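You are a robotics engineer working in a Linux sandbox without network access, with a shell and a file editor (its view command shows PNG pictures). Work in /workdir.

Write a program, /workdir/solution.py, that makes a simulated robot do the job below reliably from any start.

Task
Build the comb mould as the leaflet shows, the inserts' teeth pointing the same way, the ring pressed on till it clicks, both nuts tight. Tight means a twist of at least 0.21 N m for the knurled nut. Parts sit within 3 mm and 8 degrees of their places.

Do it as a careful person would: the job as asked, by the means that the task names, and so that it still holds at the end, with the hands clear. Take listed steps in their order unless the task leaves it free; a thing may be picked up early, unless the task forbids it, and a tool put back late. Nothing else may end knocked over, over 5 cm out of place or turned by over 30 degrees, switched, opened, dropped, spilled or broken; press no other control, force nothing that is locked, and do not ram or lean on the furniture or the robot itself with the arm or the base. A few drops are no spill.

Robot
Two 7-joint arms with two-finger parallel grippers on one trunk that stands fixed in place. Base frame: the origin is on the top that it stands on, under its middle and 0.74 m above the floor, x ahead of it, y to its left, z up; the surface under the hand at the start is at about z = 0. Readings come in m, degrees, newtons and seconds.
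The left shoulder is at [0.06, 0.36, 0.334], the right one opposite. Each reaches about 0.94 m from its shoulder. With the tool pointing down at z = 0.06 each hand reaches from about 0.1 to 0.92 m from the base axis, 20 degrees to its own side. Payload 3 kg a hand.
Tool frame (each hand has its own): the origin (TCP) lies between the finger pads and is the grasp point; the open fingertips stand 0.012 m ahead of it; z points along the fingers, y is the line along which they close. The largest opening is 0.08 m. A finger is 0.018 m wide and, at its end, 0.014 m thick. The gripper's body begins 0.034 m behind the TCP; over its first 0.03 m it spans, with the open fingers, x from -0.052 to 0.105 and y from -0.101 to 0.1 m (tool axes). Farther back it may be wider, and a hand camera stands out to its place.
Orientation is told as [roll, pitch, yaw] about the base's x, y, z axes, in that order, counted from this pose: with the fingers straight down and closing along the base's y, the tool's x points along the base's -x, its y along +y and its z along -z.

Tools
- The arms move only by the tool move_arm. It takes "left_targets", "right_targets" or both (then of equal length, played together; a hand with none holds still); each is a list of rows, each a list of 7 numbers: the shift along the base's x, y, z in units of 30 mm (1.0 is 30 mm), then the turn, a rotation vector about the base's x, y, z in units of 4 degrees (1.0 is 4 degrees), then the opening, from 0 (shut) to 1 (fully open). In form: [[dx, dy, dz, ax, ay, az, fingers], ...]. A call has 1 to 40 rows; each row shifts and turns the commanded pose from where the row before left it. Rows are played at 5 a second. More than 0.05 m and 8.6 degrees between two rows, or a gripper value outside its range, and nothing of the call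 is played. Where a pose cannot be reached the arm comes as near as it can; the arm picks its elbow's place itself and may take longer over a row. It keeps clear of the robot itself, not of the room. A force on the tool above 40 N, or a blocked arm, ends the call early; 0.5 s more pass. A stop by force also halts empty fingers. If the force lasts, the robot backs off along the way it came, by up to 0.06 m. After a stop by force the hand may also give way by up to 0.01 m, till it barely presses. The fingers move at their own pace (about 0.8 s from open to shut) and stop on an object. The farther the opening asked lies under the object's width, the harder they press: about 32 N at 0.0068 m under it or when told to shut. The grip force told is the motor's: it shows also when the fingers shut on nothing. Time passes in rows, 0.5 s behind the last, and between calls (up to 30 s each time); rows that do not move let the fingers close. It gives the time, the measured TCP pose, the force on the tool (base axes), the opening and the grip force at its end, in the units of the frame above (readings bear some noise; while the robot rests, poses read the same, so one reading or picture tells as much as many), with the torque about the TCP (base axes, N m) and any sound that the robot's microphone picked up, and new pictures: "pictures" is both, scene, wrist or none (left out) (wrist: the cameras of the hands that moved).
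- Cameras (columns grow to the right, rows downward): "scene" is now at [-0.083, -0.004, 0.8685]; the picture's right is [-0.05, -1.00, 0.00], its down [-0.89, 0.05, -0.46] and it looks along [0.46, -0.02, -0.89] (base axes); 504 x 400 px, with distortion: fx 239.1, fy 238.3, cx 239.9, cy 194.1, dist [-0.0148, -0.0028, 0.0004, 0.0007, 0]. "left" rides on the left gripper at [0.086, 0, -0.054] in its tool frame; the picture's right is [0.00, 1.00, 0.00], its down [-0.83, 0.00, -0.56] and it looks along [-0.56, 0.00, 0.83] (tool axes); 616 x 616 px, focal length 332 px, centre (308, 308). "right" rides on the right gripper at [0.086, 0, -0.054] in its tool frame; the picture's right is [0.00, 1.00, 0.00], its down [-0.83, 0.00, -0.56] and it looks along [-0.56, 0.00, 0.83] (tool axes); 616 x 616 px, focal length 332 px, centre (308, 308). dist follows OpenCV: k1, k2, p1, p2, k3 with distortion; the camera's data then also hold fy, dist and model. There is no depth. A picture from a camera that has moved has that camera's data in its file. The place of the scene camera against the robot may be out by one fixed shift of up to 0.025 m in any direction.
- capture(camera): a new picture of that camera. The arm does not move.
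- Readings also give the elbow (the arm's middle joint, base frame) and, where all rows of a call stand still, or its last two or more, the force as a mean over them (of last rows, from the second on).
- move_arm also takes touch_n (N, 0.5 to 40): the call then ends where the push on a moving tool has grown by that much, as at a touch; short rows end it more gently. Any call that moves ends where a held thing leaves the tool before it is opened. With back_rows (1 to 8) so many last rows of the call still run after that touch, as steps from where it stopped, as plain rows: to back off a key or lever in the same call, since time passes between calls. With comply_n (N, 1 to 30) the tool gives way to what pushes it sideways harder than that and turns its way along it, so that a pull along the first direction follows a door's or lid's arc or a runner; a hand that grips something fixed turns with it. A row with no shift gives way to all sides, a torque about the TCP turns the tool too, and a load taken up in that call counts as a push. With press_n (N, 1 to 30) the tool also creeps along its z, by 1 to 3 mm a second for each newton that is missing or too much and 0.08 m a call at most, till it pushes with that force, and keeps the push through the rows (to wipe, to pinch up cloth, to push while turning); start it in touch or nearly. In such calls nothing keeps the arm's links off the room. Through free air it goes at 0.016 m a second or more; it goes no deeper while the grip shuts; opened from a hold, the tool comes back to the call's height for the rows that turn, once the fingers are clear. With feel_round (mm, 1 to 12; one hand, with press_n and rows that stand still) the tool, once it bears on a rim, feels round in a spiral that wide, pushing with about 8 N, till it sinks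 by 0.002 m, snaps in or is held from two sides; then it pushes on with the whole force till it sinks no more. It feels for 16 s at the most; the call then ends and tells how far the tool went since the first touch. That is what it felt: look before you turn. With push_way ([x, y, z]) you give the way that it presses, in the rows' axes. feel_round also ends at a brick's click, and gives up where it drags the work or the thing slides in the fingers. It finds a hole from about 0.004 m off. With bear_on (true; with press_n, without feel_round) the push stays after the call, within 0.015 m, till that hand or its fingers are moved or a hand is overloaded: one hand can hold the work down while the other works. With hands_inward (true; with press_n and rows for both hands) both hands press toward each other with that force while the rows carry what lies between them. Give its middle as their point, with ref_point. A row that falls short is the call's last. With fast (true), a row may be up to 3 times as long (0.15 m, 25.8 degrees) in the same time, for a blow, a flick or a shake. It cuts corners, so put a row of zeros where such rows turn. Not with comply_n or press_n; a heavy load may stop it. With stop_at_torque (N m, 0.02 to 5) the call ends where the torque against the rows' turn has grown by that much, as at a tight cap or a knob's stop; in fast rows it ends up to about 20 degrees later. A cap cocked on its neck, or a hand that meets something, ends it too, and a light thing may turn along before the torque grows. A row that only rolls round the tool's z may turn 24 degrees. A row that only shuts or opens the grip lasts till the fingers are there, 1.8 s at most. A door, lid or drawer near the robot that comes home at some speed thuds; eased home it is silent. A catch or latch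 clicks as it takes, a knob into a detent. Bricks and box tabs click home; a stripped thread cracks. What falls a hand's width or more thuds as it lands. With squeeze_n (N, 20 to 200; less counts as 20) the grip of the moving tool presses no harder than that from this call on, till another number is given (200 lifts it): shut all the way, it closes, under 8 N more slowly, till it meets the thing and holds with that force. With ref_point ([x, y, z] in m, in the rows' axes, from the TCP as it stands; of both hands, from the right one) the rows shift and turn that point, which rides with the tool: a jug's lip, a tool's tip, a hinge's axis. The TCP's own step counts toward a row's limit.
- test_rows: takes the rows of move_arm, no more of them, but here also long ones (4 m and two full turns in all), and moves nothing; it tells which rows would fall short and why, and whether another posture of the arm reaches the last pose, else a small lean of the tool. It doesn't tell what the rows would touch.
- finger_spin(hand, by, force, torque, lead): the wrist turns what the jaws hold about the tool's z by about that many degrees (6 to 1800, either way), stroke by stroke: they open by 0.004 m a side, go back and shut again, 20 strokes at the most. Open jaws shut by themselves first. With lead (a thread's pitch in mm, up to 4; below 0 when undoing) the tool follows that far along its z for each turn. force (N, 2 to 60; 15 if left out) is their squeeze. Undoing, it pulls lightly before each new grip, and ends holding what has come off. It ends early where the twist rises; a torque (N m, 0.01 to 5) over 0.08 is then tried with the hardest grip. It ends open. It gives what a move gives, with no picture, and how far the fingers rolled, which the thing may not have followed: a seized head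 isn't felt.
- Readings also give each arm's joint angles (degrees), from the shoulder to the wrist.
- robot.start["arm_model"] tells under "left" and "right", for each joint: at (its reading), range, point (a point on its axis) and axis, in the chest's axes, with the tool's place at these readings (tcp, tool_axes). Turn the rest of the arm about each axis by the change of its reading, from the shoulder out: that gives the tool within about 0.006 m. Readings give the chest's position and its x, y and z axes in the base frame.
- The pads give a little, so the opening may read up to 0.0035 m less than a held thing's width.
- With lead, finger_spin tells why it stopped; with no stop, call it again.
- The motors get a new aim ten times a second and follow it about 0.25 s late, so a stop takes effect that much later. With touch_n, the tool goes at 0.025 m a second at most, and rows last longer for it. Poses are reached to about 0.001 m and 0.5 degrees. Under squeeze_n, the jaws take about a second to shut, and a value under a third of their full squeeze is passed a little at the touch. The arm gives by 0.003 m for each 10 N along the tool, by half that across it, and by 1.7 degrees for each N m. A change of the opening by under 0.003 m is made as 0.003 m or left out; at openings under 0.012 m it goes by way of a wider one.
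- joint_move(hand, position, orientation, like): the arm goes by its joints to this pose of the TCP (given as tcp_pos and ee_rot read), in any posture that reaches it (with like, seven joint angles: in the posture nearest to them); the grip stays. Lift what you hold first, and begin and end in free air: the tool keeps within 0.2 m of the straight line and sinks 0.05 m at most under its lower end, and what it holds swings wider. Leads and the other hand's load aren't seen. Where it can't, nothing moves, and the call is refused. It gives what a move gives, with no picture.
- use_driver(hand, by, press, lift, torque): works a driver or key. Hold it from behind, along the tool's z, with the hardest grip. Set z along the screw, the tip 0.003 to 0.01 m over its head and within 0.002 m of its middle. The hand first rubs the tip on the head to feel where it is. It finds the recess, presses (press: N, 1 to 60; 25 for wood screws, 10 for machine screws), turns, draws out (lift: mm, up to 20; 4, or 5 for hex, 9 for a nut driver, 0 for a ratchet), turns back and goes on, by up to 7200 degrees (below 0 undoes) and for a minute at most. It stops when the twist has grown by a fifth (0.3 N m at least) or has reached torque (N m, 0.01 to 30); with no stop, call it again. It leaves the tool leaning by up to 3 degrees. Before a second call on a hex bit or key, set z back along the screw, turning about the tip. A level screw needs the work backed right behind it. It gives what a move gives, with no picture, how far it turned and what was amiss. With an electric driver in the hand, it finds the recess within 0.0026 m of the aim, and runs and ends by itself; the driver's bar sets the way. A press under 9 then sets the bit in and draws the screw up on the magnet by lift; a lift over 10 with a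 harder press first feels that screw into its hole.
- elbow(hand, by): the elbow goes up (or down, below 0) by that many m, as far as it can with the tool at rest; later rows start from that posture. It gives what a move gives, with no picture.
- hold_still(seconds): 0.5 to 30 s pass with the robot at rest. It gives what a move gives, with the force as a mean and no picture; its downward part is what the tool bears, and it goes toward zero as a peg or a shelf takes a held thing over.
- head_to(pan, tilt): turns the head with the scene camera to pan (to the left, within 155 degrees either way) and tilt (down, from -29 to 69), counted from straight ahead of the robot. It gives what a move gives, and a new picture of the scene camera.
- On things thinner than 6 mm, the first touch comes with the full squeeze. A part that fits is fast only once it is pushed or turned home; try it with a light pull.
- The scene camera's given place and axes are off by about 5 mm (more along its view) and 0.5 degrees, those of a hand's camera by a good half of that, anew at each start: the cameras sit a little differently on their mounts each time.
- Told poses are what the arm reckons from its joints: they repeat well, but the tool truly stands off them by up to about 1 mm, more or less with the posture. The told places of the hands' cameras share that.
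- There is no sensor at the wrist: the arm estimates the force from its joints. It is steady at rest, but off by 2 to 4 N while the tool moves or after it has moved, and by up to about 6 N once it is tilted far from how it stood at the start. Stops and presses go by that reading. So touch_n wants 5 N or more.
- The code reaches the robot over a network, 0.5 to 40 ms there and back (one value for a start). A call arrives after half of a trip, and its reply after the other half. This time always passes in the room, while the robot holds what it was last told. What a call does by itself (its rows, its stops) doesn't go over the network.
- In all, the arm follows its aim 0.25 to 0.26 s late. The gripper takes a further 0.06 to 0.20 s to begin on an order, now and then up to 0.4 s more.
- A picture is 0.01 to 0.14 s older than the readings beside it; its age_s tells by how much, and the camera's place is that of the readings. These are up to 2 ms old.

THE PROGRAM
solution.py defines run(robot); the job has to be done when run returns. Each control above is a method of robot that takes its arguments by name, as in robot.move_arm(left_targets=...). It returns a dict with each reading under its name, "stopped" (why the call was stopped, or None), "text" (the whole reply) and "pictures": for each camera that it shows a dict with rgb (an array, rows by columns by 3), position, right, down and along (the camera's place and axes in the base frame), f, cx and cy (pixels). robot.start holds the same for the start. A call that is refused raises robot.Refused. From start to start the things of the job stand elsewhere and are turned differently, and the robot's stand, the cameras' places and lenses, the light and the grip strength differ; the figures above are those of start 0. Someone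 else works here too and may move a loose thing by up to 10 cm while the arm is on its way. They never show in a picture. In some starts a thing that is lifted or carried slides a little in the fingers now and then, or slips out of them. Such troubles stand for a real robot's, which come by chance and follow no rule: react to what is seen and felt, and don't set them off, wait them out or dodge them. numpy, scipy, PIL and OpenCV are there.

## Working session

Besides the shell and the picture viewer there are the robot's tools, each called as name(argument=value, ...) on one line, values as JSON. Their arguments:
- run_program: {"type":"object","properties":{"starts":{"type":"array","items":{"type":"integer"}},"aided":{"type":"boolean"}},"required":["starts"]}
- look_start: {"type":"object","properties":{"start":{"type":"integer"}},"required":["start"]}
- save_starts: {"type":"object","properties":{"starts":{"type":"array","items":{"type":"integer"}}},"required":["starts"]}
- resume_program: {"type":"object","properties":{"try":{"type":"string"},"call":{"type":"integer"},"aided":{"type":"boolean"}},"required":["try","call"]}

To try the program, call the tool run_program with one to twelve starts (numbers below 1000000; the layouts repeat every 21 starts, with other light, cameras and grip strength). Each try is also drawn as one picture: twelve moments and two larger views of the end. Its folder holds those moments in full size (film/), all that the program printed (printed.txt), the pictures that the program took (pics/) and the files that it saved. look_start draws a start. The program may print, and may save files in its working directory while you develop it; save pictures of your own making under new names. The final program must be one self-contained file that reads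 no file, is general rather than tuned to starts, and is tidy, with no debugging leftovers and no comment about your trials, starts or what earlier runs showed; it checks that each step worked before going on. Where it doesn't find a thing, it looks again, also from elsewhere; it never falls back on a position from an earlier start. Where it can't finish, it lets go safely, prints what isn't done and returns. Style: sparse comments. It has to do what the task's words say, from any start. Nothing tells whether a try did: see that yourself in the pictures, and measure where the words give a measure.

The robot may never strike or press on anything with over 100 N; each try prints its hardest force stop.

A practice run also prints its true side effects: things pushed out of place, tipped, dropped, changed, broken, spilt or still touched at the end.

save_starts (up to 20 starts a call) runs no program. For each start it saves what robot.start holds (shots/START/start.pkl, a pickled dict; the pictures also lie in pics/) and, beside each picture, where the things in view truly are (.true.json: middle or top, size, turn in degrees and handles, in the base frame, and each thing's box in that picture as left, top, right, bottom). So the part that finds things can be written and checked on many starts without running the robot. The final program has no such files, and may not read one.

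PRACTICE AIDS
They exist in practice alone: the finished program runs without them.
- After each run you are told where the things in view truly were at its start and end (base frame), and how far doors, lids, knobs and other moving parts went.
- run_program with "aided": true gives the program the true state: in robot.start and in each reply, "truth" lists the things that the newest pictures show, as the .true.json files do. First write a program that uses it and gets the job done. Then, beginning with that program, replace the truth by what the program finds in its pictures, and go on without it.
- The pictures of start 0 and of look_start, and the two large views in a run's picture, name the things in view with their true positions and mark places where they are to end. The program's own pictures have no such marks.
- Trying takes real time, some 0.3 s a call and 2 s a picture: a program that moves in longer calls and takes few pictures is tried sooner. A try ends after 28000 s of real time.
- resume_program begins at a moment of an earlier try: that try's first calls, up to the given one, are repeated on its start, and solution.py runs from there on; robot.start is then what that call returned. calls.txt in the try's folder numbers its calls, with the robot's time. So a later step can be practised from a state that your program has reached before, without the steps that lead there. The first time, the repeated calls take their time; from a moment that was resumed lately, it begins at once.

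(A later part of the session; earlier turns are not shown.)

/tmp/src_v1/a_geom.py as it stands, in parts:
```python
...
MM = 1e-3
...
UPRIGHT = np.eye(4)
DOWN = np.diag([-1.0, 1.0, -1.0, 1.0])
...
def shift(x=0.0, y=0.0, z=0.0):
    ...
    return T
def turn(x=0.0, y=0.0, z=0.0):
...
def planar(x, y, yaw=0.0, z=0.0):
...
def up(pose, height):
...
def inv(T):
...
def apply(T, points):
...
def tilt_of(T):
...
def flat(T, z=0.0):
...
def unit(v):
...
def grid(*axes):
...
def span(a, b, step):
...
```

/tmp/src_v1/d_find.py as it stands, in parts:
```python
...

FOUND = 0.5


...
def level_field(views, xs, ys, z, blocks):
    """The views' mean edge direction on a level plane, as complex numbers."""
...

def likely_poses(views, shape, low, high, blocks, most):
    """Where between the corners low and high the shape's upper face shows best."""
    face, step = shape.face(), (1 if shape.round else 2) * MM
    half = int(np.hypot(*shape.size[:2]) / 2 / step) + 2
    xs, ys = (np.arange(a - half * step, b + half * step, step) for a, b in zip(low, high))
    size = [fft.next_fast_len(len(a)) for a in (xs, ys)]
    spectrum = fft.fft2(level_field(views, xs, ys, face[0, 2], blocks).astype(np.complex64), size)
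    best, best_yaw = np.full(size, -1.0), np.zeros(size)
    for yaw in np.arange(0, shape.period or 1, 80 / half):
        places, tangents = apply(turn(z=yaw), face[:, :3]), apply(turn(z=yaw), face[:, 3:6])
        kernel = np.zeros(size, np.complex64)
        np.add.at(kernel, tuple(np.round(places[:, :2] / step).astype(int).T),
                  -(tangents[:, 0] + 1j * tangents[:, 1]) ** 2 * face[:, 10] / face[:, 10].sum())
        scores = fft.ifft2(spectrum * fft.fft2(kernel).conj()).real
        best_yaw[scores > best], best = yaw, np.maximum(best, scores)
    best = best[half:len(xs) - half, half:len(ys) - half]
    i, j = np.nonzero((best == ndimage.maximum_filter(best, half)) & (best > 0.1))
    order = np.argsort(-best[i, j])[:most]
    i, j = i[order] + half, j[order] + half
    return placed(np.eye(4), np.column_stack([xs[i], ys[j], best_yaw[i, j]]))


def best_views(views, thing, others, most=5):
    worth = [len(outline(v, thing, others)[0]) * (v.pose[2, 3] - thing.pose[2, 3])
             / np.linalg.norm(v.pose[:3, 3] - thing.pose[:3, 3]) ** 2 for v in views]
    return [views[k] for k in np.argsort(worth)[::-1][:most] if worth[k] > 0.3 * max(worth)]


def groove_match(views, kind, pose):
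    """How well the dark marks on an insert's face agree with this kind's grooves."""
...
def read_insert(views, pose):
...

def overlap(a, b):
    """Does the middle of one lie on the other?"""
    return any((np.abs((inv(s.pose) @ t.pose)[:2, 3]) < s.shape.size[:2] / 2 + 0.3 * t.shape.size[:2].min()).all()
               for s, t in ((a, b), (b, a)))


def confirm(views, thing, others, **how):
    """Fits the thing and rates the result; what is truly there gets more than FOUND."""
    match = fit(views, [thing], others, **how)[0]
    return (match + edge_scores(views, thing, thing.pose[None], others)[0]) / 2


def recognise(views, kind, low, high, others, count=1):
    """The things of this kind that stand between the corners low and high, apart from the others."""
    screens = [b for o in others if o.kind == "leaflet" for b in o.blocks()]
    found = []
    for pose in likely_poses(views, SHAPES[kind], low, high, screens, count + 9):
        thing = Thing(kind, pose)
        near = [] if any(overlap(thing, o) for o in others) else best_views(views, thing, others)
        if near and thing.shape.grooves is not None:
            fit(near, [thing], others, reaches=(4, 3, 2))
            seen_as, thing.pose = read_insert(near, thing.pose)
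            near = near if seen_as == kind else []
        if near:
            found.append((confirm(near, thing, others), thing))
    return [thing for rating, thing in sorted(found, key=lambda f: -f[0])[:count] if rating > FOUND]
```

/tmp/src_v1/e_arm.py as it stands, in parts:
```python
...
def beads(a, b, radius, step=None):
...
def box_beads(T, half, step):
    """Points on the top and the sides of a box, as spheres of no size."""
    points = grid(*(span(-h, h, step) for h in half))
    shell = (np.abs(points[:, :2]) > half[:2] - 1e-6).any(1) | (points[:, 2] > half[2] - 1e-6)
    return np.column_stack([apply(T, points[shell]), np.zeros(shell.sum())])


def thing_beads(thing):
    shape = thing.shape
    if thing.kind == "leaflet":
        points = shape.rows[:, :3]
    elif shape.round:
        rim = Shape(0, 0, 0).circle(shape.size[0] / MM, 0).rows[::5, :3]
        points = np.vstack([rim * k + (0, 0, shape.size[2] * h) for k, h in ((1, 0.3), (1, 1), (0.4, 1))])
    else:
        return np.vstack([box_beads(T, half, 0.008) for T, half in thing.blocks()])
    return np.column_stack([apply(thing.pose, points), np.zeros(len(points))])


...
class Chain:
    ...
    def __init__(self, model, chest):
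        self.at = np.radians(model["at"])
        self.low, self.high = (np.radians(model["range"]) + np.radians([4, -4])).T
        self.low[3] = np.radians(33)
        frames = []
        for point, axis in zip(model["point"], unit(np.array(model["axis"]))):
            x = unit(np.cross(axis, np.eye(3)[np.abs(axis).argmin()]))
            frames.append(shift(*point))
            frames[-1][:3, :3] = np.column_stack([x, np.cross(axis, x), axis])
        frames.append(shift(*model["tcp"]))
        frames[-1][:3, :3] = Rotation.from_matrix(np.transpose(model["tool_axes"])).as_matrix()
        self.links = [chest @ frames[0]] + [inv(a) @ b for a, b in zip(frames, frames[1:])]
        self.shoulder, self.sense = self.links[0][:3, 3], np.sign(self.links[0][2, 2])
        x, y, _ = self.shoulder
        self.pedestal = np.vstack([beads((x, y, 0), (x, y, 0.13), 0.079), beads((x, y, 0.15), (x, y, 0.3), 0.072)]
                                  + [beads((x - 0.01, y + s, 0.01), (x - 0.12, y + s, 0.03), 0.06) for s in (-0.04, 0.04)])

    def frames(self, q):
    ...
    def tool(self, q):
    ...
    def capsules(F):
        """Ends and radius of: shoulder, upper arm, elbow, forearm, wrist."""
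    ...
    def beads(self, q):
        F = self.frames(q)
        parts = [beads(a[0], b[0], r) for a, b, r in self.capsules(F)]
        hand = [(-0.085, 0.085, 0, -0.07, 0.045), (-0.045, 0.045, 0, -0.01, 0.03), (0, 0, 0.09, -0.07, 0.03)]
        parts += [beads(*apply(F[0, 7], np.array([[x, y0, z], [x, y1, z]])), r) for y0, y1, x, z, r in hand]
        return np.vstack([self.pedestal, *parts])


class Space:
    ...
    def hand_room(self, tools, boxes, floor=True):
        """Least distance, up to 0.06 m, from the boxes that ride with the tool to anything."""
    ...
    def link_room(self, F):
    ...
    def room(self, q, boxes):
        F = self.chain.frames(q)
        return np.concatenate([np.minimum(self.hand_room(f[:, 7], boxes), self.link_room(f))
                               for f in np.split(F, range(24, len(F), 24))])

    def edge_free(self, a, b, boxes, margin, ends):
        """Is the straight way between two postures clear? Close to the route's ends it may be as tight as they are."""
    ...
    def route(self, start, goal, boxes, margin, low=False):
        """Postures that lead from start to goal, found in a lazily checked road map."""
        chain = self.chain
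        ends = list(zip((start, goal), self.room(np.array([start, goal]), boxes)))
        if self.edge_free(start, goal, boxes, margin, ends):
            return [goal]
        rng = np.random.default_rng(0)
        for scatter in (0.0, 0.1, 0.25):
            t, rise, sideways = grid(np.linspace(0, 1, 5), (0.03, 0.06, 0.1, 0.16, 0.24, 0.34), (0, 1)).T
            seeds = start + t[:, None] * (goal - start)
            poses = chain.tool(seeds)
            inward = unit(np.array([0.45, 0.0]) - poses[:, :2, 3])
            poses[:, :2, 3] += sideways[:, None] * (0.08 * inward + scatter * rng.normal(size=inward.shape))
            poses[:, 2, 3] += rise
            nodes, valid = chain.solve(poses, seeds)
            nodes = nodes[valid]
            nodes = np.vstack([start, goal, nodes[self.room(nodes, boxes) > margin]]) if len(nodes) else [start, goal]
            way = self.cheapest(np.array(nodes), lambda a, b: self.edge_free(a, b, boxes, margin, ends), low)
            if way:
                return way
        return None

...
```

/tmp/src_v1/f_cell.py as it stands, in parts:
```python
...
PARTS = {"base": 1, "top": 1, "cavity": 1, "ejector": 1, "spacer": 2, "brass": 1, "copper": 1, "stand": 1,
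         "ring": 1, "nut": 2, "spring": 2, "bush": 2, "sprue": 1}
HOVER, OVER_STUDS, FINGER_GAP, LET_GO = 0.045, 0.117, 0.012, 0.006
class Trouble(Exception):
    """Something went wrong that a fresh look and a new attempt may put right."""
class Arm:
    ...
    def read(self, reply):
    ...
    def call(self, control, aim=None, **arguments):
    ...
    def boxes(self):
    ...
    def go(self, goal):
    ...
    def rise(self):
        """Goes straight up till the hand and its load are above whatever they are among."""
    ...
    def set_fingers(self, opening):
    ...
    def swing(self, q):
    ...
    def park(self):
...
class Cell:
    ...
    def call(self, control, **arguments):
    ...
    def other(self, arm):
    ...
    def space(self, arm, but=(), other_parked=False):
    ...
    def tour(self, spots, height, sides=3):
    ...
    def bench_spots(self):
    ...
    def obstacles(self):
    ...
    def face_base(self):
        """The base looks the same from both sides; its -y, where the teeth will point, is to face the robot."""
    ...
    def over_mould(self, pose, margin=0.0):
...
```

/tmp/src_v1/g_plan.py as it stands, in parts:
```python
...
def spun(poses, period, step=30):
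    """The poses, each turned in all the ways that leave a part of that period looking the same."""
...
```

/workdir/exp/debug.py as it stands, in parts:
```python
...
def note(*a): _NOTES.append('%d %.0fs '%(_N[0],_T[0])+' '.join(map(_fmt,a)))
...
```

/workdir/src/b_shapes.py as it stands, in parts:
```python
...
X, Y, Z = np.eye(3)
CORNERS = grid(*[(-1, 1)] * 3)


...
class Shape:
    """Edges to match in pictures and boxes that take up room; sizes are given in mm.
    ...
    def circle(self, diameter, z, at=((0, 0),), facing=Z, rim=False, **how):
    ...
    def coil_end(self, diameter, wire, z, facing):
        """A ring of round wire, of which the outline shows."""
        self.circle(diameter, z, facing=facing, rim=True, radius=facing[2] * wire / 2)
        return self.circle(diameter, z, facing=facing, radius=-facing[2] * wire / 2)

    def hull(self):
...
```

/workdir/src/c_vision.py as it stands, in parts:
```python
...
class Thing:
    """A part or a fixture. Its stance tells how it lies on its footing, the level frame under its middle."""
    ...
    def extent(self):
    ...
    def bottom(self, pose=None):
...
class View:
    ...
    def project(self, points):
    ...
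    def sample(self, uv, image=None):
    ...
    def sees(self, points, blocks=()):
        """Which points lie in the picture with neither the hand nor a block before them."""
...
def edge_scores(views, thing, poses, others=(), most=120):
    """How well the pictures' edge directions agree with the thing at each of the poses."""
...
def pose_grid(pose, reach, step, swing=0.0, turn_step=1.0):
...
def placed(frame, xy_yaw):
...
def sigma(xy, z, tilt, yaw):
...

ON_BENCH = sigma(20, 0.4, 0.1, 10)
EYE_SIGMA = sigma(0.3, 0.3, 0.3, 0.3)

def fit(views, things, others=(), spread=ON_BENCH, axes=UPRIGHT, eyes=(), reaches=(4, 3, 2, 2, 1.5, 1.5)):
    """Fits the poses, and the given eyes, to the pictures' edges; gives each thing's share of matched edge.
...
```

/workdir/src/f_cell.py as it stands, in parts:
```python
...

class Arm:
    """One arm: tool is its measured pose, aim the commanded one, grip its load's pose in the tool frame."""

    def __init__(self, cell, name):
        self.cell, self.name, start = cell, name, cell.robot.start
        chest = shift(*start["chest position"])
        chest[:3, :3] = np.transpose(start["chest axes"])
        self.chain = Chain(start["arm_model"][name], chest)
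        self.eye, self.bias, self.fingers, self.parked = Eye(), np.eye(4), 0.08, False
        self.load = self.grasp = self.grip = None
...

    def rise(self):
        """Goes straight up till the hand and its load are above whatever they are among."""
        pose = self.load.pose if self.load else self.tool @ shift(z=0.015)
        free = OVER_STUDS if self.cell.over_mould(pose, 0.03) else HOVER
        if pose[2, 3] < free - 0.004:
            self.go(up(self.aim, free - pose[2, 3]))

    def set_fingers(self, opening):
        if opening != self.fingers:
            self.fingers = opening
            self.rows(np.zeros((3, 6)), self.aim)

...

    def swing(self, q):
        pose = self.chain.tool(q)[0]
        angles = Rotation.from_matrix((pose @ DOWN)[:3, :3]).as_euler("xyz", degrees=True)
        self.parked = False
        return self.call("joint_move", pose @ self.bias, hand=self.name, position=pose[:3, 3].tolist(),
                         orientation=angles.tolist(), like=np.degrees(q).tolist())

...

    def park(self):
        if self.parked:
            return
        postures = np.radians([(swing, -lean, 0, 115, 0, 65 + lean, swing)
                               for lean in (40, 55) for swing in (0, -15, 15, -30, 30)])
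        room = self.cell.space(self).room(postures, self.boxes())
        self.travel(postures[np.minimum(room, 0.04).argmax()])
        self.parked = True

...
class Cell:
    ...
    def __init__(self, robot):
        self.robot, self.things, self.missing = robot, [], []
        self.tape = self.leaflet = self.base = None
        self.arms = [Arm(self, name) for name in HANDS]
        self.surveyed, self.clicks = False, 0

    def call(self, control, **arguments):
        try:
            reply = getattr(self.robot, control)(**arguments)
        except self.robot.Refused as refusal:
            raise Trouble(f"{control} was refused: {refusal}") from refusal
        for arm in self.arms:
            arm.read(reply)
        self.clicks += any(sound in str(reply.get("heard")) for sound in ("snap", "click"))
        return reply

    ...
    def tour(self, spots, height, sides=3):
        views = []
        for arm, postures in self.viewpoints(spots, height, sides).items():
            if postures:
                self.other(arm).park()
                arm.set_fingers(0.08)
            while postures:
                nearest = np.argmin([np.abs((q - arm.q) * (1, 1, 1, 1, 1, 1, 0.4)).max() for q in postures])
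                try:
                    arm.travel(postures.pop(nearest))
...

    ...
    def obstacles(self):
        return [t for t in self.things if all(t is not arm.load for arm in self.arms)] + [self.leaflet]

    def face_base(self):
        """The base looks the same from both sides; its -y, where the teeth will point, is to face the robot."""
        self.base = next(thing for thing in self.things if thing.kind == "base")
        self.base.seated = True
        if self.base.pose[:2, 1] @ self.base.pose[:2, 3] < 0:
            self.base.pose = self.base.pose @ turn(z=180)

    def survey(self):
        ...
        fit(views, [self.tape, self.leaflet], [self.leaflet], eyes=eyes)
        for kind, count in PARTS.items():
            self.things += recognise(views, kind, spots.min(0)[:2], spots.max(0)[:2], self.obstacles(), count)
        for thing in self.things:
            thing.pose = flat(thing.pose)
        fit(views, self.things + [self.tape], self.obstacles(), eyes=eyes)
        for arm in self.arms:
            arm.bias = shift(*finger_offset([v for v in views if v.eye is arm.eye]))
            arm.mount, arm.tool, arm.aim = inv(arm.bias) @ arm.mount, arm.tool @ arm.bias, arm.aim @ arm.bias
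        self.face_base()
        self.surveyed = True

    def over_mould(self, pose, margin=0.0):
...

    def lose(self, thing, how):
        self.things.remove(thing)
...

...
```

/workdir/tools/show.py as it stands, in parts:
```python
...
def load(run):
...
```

```bash
cd /workdir && python - <<'E'
def sub(f,a,b):
    s=open(f).read(); assert a in s,(f,a); open(f,'w').write(s.replace(a,b))
def cut(f,a,b,new):
    s=open(f).read(); i=s.index(a); j=s.index(b,i) if b else len(s); open(f,'w').write(s[:i]+new+s[j:])
sub('src/b_shapes.py','''rim=True, radius=facing[2] * wire / 2)
        return self.circle(diameter, z, facing=facing, radius=-facing[2] * wire / 2)''','''rim=True, radius=-facing[2] * wire / 2)
        return self.circle(diameter, z, facing=facing, radius=facing[2] * wire / 2)''')
f='src/d_find.py'
cut(f,'def likely_poses','def best_views','''def upper_face(thing):
    """The edges of the thing's widest upper face on its footing: places, tangents and weights."""
    rows, stance = thing.shape.rows, thing.stance
    rows = rows[(rows[:, 6:12].reshape(-1, 2, 3) @ stance[2, :3]).max(1) > 0.99]
    tangents = rows[:, 3:6] @ stance[:3, :3].T
    places = apply(stance, rows[:, :3]) + rows[:, 12:13] * np.cross(tangents, Z)
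    widest = np.abs(places[:, 2] - places[np.hypot(*places.T[:2]).argmax(), 2]) < 1.2 * MM
    return places[widest], tangents[widest], rows[widest, 13] / rows[widest, 13].sum()


def face_poses(views, thing, spots, others, most):
    """Where, in the region of these spots on one level, the thing's upper face shows best."""
    places, tangents, weights = upper_face(thing)
    step, level = (1 if thing.shape.round else 2) * MM, spots[0, 2]
    half = int(np.hypot(*thing.extent[:2]) / 2 / step) + 2
    xs, ys = (np.arange(a.min() - 0.005 - half * step, a.max() + 0.005 + half * step, step) for a in spots.T[:2])
    size = [fft.next_fast_len(len(a)) for a in (xs, ys)]
    screens = [b for o in others if o.kind == "leaflet" for b in o.blocks()]
    spectrum = fft.fft2(level_field(views, xs, ys, level + places[0, 2], screens).astype(np.complex64), size)
    best, best_yaw = np.full(size, -1.0), np.zeros(size)
    for yaw in np.arange(0, 1 if thing.spins else thing.shape.period if thing.upright else 360, 80 / half):
        kernel = np.zeros(size, np.complex64)
        np.add.at(kernel, tuple(np.round(apply(turn(z=yaw), places)[:, :2] / step).astype(int).T),
                  -(apply(turn(z=yaw), tangents) @ (1, 1j, 0)) ** 2 * weights)
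        scores = fft.ifft2(spectrum * fft.fft2(kernel).conj()).real
        best_yaw[scores > best], best = yaw, np.maximum(best, scores)
    best = best[half:len(xs) - half, half:len(ys) - half]
    i, j = np.nonzero((best == ndimage.maximum_filter(best, half)) & (best > 0.1))
    order = np.argsort(-best[i, j])[:most]
    i, j = i[order] + half, j[order] + half
    return placed(shift(z=level), np.column_stack([xs[i], ys[j], best_yaw[i, j]])) @ thing.stance


def busy_spots(views, spots, others, most):
    """Those places near the spots, on their level and clear of the others, around which most edges run all ways."""
    low, high = spots.min(0), spots.max(0)
    spots = grid(span(low[0], high[0], 0.005), span(low[1], high[1], 0.005), [low[2]])
    blocks = [(T, half + (0.005, 0.005, 0)) for o in others for T, half in o.blocks()]
    points, total, count = spots + 0.008 * Z, 0, 0.7
    for view in views:
        mixed = cv2.GaussianBlur(np.linalg.norm(view.field, axis=2), (0, 0), 7) \\
            - np.linalg.norm(cv2.GaussianBlur(view.field, (0, 0), 7), axis=2)
        seen = view.sees(points, blocks) & (unit(view.pose[:3, 3] - points)[:, 2] > 0.5)
        total, count = total + view.sample(view.project(points), mixed)[:, 0] * seen, count + seen
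    worth, chosen = total / count, []
    while len(chosen) < most and worth.max() > 0.02:
        chosen.append(spots[worth.argmax()])
        worth[np.linalg.norm(spots - chosen[-1], axis=1) < 0.018] = 0
    return chosen


def lying_pose(views, thing, spot, others):
    """Where near the spot a round thing on its side matches best."""
    thing.pose, tries = shift(*spot) @ thing.stance, []
    views = best_views(views, thing, others, 3)
    for yaw in range(0, 360 if 180 in thing.shape.tilts else 180, 15):
        footing = planar(*spot[:2], yaw, spot[2])
        thing.pose, poses = footing @ thing.stance, pose_grid(footing, 0.012, 0.0012) @ thing.stance
        scores = edge_scores(views, thing, poses, others, most=50)
        tries.append((scores.max(), poses[scores.argmax()]))
    return max(tries, key=lambda t: t[0])[1]


''')
cut(f,'def overlap',None,'''def overlap(a, b):
    """Do the two stand on one level, with the middle of one lying on the other?"""
    return abs(a.footing[2, 3] - b.footing[2, 3]) < 0.008 and any(
        (np.abs((inv(s.footing) @ t.footing)[:2, 3]) < s.extent[:2] / 2 + 0.3 * t.extent[:2].min()).all()
        for s, t in ((a, b), (b, a)))


def confirm(views, thing, others, **how):
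    """Fits the thing and rates the result; what is truly there gets more than FOUND."""
    match = fit(views, [thing], others, **how)[0]
    return (match + edge_scores(views, thing, thing.pose[None], others)[0]) / 2


def rate(views, thing, others):
    """Fits and rates a guess at a thing; standing upright speaks for it."""
    views = [] if any(overlap(thing, o) for o in others) else best_views(views, thing, others)
    if not views:
        return 0.0
    rating = confirm(views, thing, others, spread=ON_BENCH if thing.footing[2, 3] < 0.005 else ON_MOULD)
    if thing.upright and thing.shape.grooves is not None:
        seen_as, thing.pose = read_insert(views, thing.pose)
        return rating + 0.2 if seen_as == thing.kind and groove_match(views, seen_as, thing.pose) > GROOVED else 0.0
    return rating + 0.05 * thing.upright * (rating > FOUND)


def recognise(views, kind, spots, others, stances=(UPRIGHT,), count=1):
    """The things of this kind, apart from the others, that rest among the spots in one of the stances."""
    found, levels = [], spots[:, 2].round(3)
    for level in np.unique(levels):
        here, busy = spots[levels == level], None
        most = min(len(here), count + 9)
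        for stance in stances:
            guess = Thing(kind, stance, stance=stance)
            if guess.shape.round and not guess.spins:
                busy = busy_spots(views, here, others, 2 * most) if busy is None else busy
                poses = [lying_pose(views, guess, spot, others) for spot in busy]
            else:
                poses = face_poses(views, guess, here, others, most)
            for thing in [Thing(kind, pose, stance=stance) for pose in poses]:
                found.append((rate(views, thing, others), thing))
    found.sort(key=lambda f: -f[0])
    note("recognise", kind, [(round(float(r), 2), int(tilt_of(t.stance)), (t.footing[:3, 3] * 1e3).astype(int).tolist()) for r, t in found[:count + 2]])
    return [thing for rating, thing in found[:count] if rating > FOUND]
''')
sub(f,'FOUND = 0.5\n','FOUND, GROOVED = 0.5, 0.2\n')
sub('src/c_vision.py','ON_BENCH = sigma(20, 0.4, 0.1, 10)\n','ON_BENCH, ON_MOULD = sigma(20, 0.4, 0.1, 10), sigma(20, 2, 3, 10)\n')

f='src/e_arm.py'
sub(f,'CORNERS = grid(*[(-1, 1)] * 3)\n','')
sub(f,'''        rim = Shape(0, 0, 0).circle(shape.size[0] / MM, 0).rows[::5, :3]
        points = np.vstack([rim * k + (0, 0, shape.size[2] * h) for k, h in ((1, 0.3), (1, 1), (0.4, 1))])''','''        rim = shape.hull()[::2]
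        points = np.vstack([rim, rim[::2] * (0.4, 0.4, 1), (rim + np.roll(rim, 12, 0))[:12] / 2])''')
sub(f,'''    """Points on the top and the sides of a box, as spheres of no size."""
    points = grid(*(span(-h, h, step) for h in half))
    shell = (np.abs(points[:, :2]) > half[:2] - 1e-6).any(1) | (points[:, 2] > half[2] - 1e-6)''','''    """Points on the top and the sides of a box, as spheres of no size."""
    points = grid(*(span(-h, h, step) for h in half))
    shell = ((np.abs(points) > half - 1e-6) & (np.sign(points) * T[2, :3] > -0.5)).any(1)''')
sub(f,'''beads((x, y, 0), (x, y, 0.13), 0.079), beads((x, y, 0.15), (x, y, 0.3), 0.072)]
                                  + [beads((x - 0.01, y + s, 0.01), (x - 0.12, y + s, 0.03), 0.06) for s in (-0.04, 0.04)])
''','''beads((x, y, 0), (x, y, 0.13), 0.099, 0.03), beads((x, y, 0.15), (x, y, 0.3), 0.087)]
                                  + [beads((x - 0.01, y + s, 0.01), (x - 0.12, y + s, 0.03), 0.07) for s in (-0.04, 0.04)])
        self.bad_postures = np.zeros((0, 7))

    def shun(self, q):
        self.bad_postures = np.vstack([self.bad_postures, q])

    def shunned(self, q):
        """Which postures are close to one that has led to trouble."""
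        return (np.abs(np.atleast_2d(q)[:, None] - self.bad_postures).max(2) < 0.12).any(1)
''')
sub(f,'parts = [beads(a[0], b[0], r) for a, b, r in self.capsules(F)]','parts = [beads(a[0], b[0], r + 0.012) for a, b, r in self.capsules(F)]')
sub(f,'''        return np.concatenate([np.minimum(self.hand_room(f[:, 7], boxes), self.link_room(f))
                               for f in np.split(F, range(24, len(F), 24))])''','''        room = np.concatenate([np.minimum(self.hand_room(f[:, 7], boxes), self.link_room(f))
                               for f in np.split(F, range(24, len(F), 24))])
        return np.where(self.chain.shunned(q), np.minimum(room, 0.004), room)''')
sub(f,'''        if self.edge_free(start, goal, boxes, margin, ends):''','''        if ends[1][1] < -0.002:
            return None
        if self.edge_free(start, goal, boxes, margin, ends):''')

f='src/f_cell.py'
sub(f,'''class Arm:
''','''class Refusal(Trouble):
    """The robot would not take a call."""


class Arm:
''')
sub(f,'''            raise Trouble(f"{control} was refused''','''            raise Refusal(f"{control} was refused''')
cut(f,'    def rise(self):','    def set_fingers','''    def rise(self, free=HOVER):
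        """Goes straight up till the hand and its load are above whatever they are among."""
        tips = self.tool @ shift(z=0.015)
        lowest = min(self.load.bottom(), tips[2, 3]) if self.load else tips[2, 3]
        if self.cell.over_mould(self.load.pose if self.load else tips, 0.03):
            free = max(free, OVER_STUDS)
        if lowest < free - 0.004:
            self.go(up(self.aim, free - lowest))

''')
cut(f,'    def swing(self, q):','    def park','''    def swing(self, q, splits=3):
        """Moves by the joints, in shorter swings if the robot finds no way for a long one."""
        pose = self.chain.tool(q)[0]
        angles = Rotation.from_matrix((pose @ DOWN)[:3, :3]).as_euler("xyz", degrees=True)
        self.parked = False
        try:
            reply = self.call("joint_move", pose @ self.bias, hand=self.name, position=pose[:3, 3].tolist(),
                              orientation=angles.tolist(), like=np.degrees(q).tolist())
        except Refusal:
            note("refused", splits, np.degrees(self.q), np.degrees(q))
            if not splits:
                raise
            self.swing((self.q + q) / 2, splits - 1)
            self.swing(q, splits - 1)
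        else:
            if reply["stopped"]:
                raise Refusal(reply["stopped"])

    def travel(self, q):
        way = self.cell.space(self).route(self.q, q, self.boxes(), 0.015, low=bool(self.load))
        try:
            if way is None:
                raise Refusal(f"no free way for the {self.name} arm")
            for posture in way:
                self.swing(posture)
        except Refusal:
            self.chain.shun([q, self.q] if way else q)
            raise

''')
sub(f,'self.robot, self.things, self.missing = robot, [], []','self.robot, self.things = robot, []')
sub(f,'''                self.other(arm).park()
                arm.set_fingers(0.08)''','''                self.other(arm).park()
                arm.set_fingers(0.0 if arm.load else 0.08)''')
sub(f,'''        return [t for t in self.things if all(t is not arm.load for arm in self.arms)] + [self.leaflet]''','''        """The things that are known to stand somewhere."""
        return [t for t in self.things if not (t.lost or t.seated and self.base.lost)
                and all(t is not arm.load for arm in self.arms)] + [self.leaflet]''')
sub(f,'''            self.things += recognise(views, kind, spots.min(0)[:2], spots.max(0)[:2], self.obstacles(), count)
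''','''            self.things += recognise(views, kind, spots, self.obstacles(), count=count)
''')
sub(f,'''        self.face_base()
        self.surveyed = True
''','''        for kind, count in PARTS.items():
            for _ in range(count - sum(thing.kind == kind for thing in self.things)):
                self.things.append(Thing(kind, shift(x=-9.0)))
                self.things[-1].lost = kind != "stand"
        self.base = self.things_of("base")[0]
        self.base.seated = self.surveyed = True
        self.face_base()
''')
cut(f,'        self.base = next(thing','        if self.base.pose[:2, 1]','')
cut(f,'    def lose(self, thing, how):',None,'''    def things_of(self, kind):
        return [thing for thing in self.things if thing.kind == kind]

    def lose(self, thing, how):
        thing.lost = True
        raise Trouble(f"the {thing.kind} {how}")

    def mould_spots(self):
        """Places on top of the plates and blocks of the mould."""
        tops = [thing.blocks()[0] for thing in self.things if thing.seated and not thing.shape.round]
        return np.vstack([apply(T, grid(span(-x, x, 0.04), span(-y, y, 0.04), [z])) for T, (x, y, z) in tops])

    def place_base(self, pose):
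        change = pose @ inv(self.base.pose)
        for thing in self.things:
            if thing.seated:
                thing.pose = change @ thing.pose

    def take_stock(self, views, spots):
        """Checks the loose things among the spots, and finds the lost ones that the views show there."""
        for thing in self.obstacles()[:-1]:
            near = best_views(views, thing, self.obstacles())
            if not thing.seated and len(near) > 1 and np.linalg.norm(spots - thing.pose[:3, 3], axis=1).min() < 0.03:
                thing.lost = confirm(near, copy.copy(thing), self.obstacles(), reaches=(3, 2, 1.5)) < 0.8 * FOUND
        for thing in [thing for thing in self.things if thing.lost]:
            stances = [UPRIGHT] if thing.kind in ("base", "stand") else thing.shape.stances()
            for found in recognise(views, thing.kind, spots, self.obstacles(), stances):
                if thing is self.base:
                    self.place_base(min(spun([flat(found.pose)], 180), key=lambda p: -p[:2, 0] @ thing.pose[:2, 0]))
                else:
                    thing.pose, thing.stance = found.pose, found.stance
                thing.lost = False

    def look_for(self, thing, more_spots):
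        """Looks for a lost thing around its last place, then farther and farther from it."""
        for arm in self.arms:
            arm.rise(0.1)
        thing.pose = up(thing.pose, -thing.bottom())
        spots = self.bench_spots()
        if not self.base.lost:
            spots = np.vstack([spots, self.mould_spots(), more_spots])
        for reach, height in ((0.14, 0.2), (0.3, 0.22), (np.inf, self.rng.uniform(0.18, 0.28))):
            near = spots[np.linalg.norm(spots[:, :2] - thing.pose[:2, 3], axis=1) < reach]
            if len(near):
                self.take_stock(self.tour(near, height), near)
            if not thing.lost:
                return
        raise Trouble(f"the {thing.kind} can't be found")
''')
sub(f,'self.surveyed, self.clicks = False, 0','self.surveyed, self.clicks, self.rng = False, 0, np.random.default_rng(0)')
E
```

```text
(no output)
```

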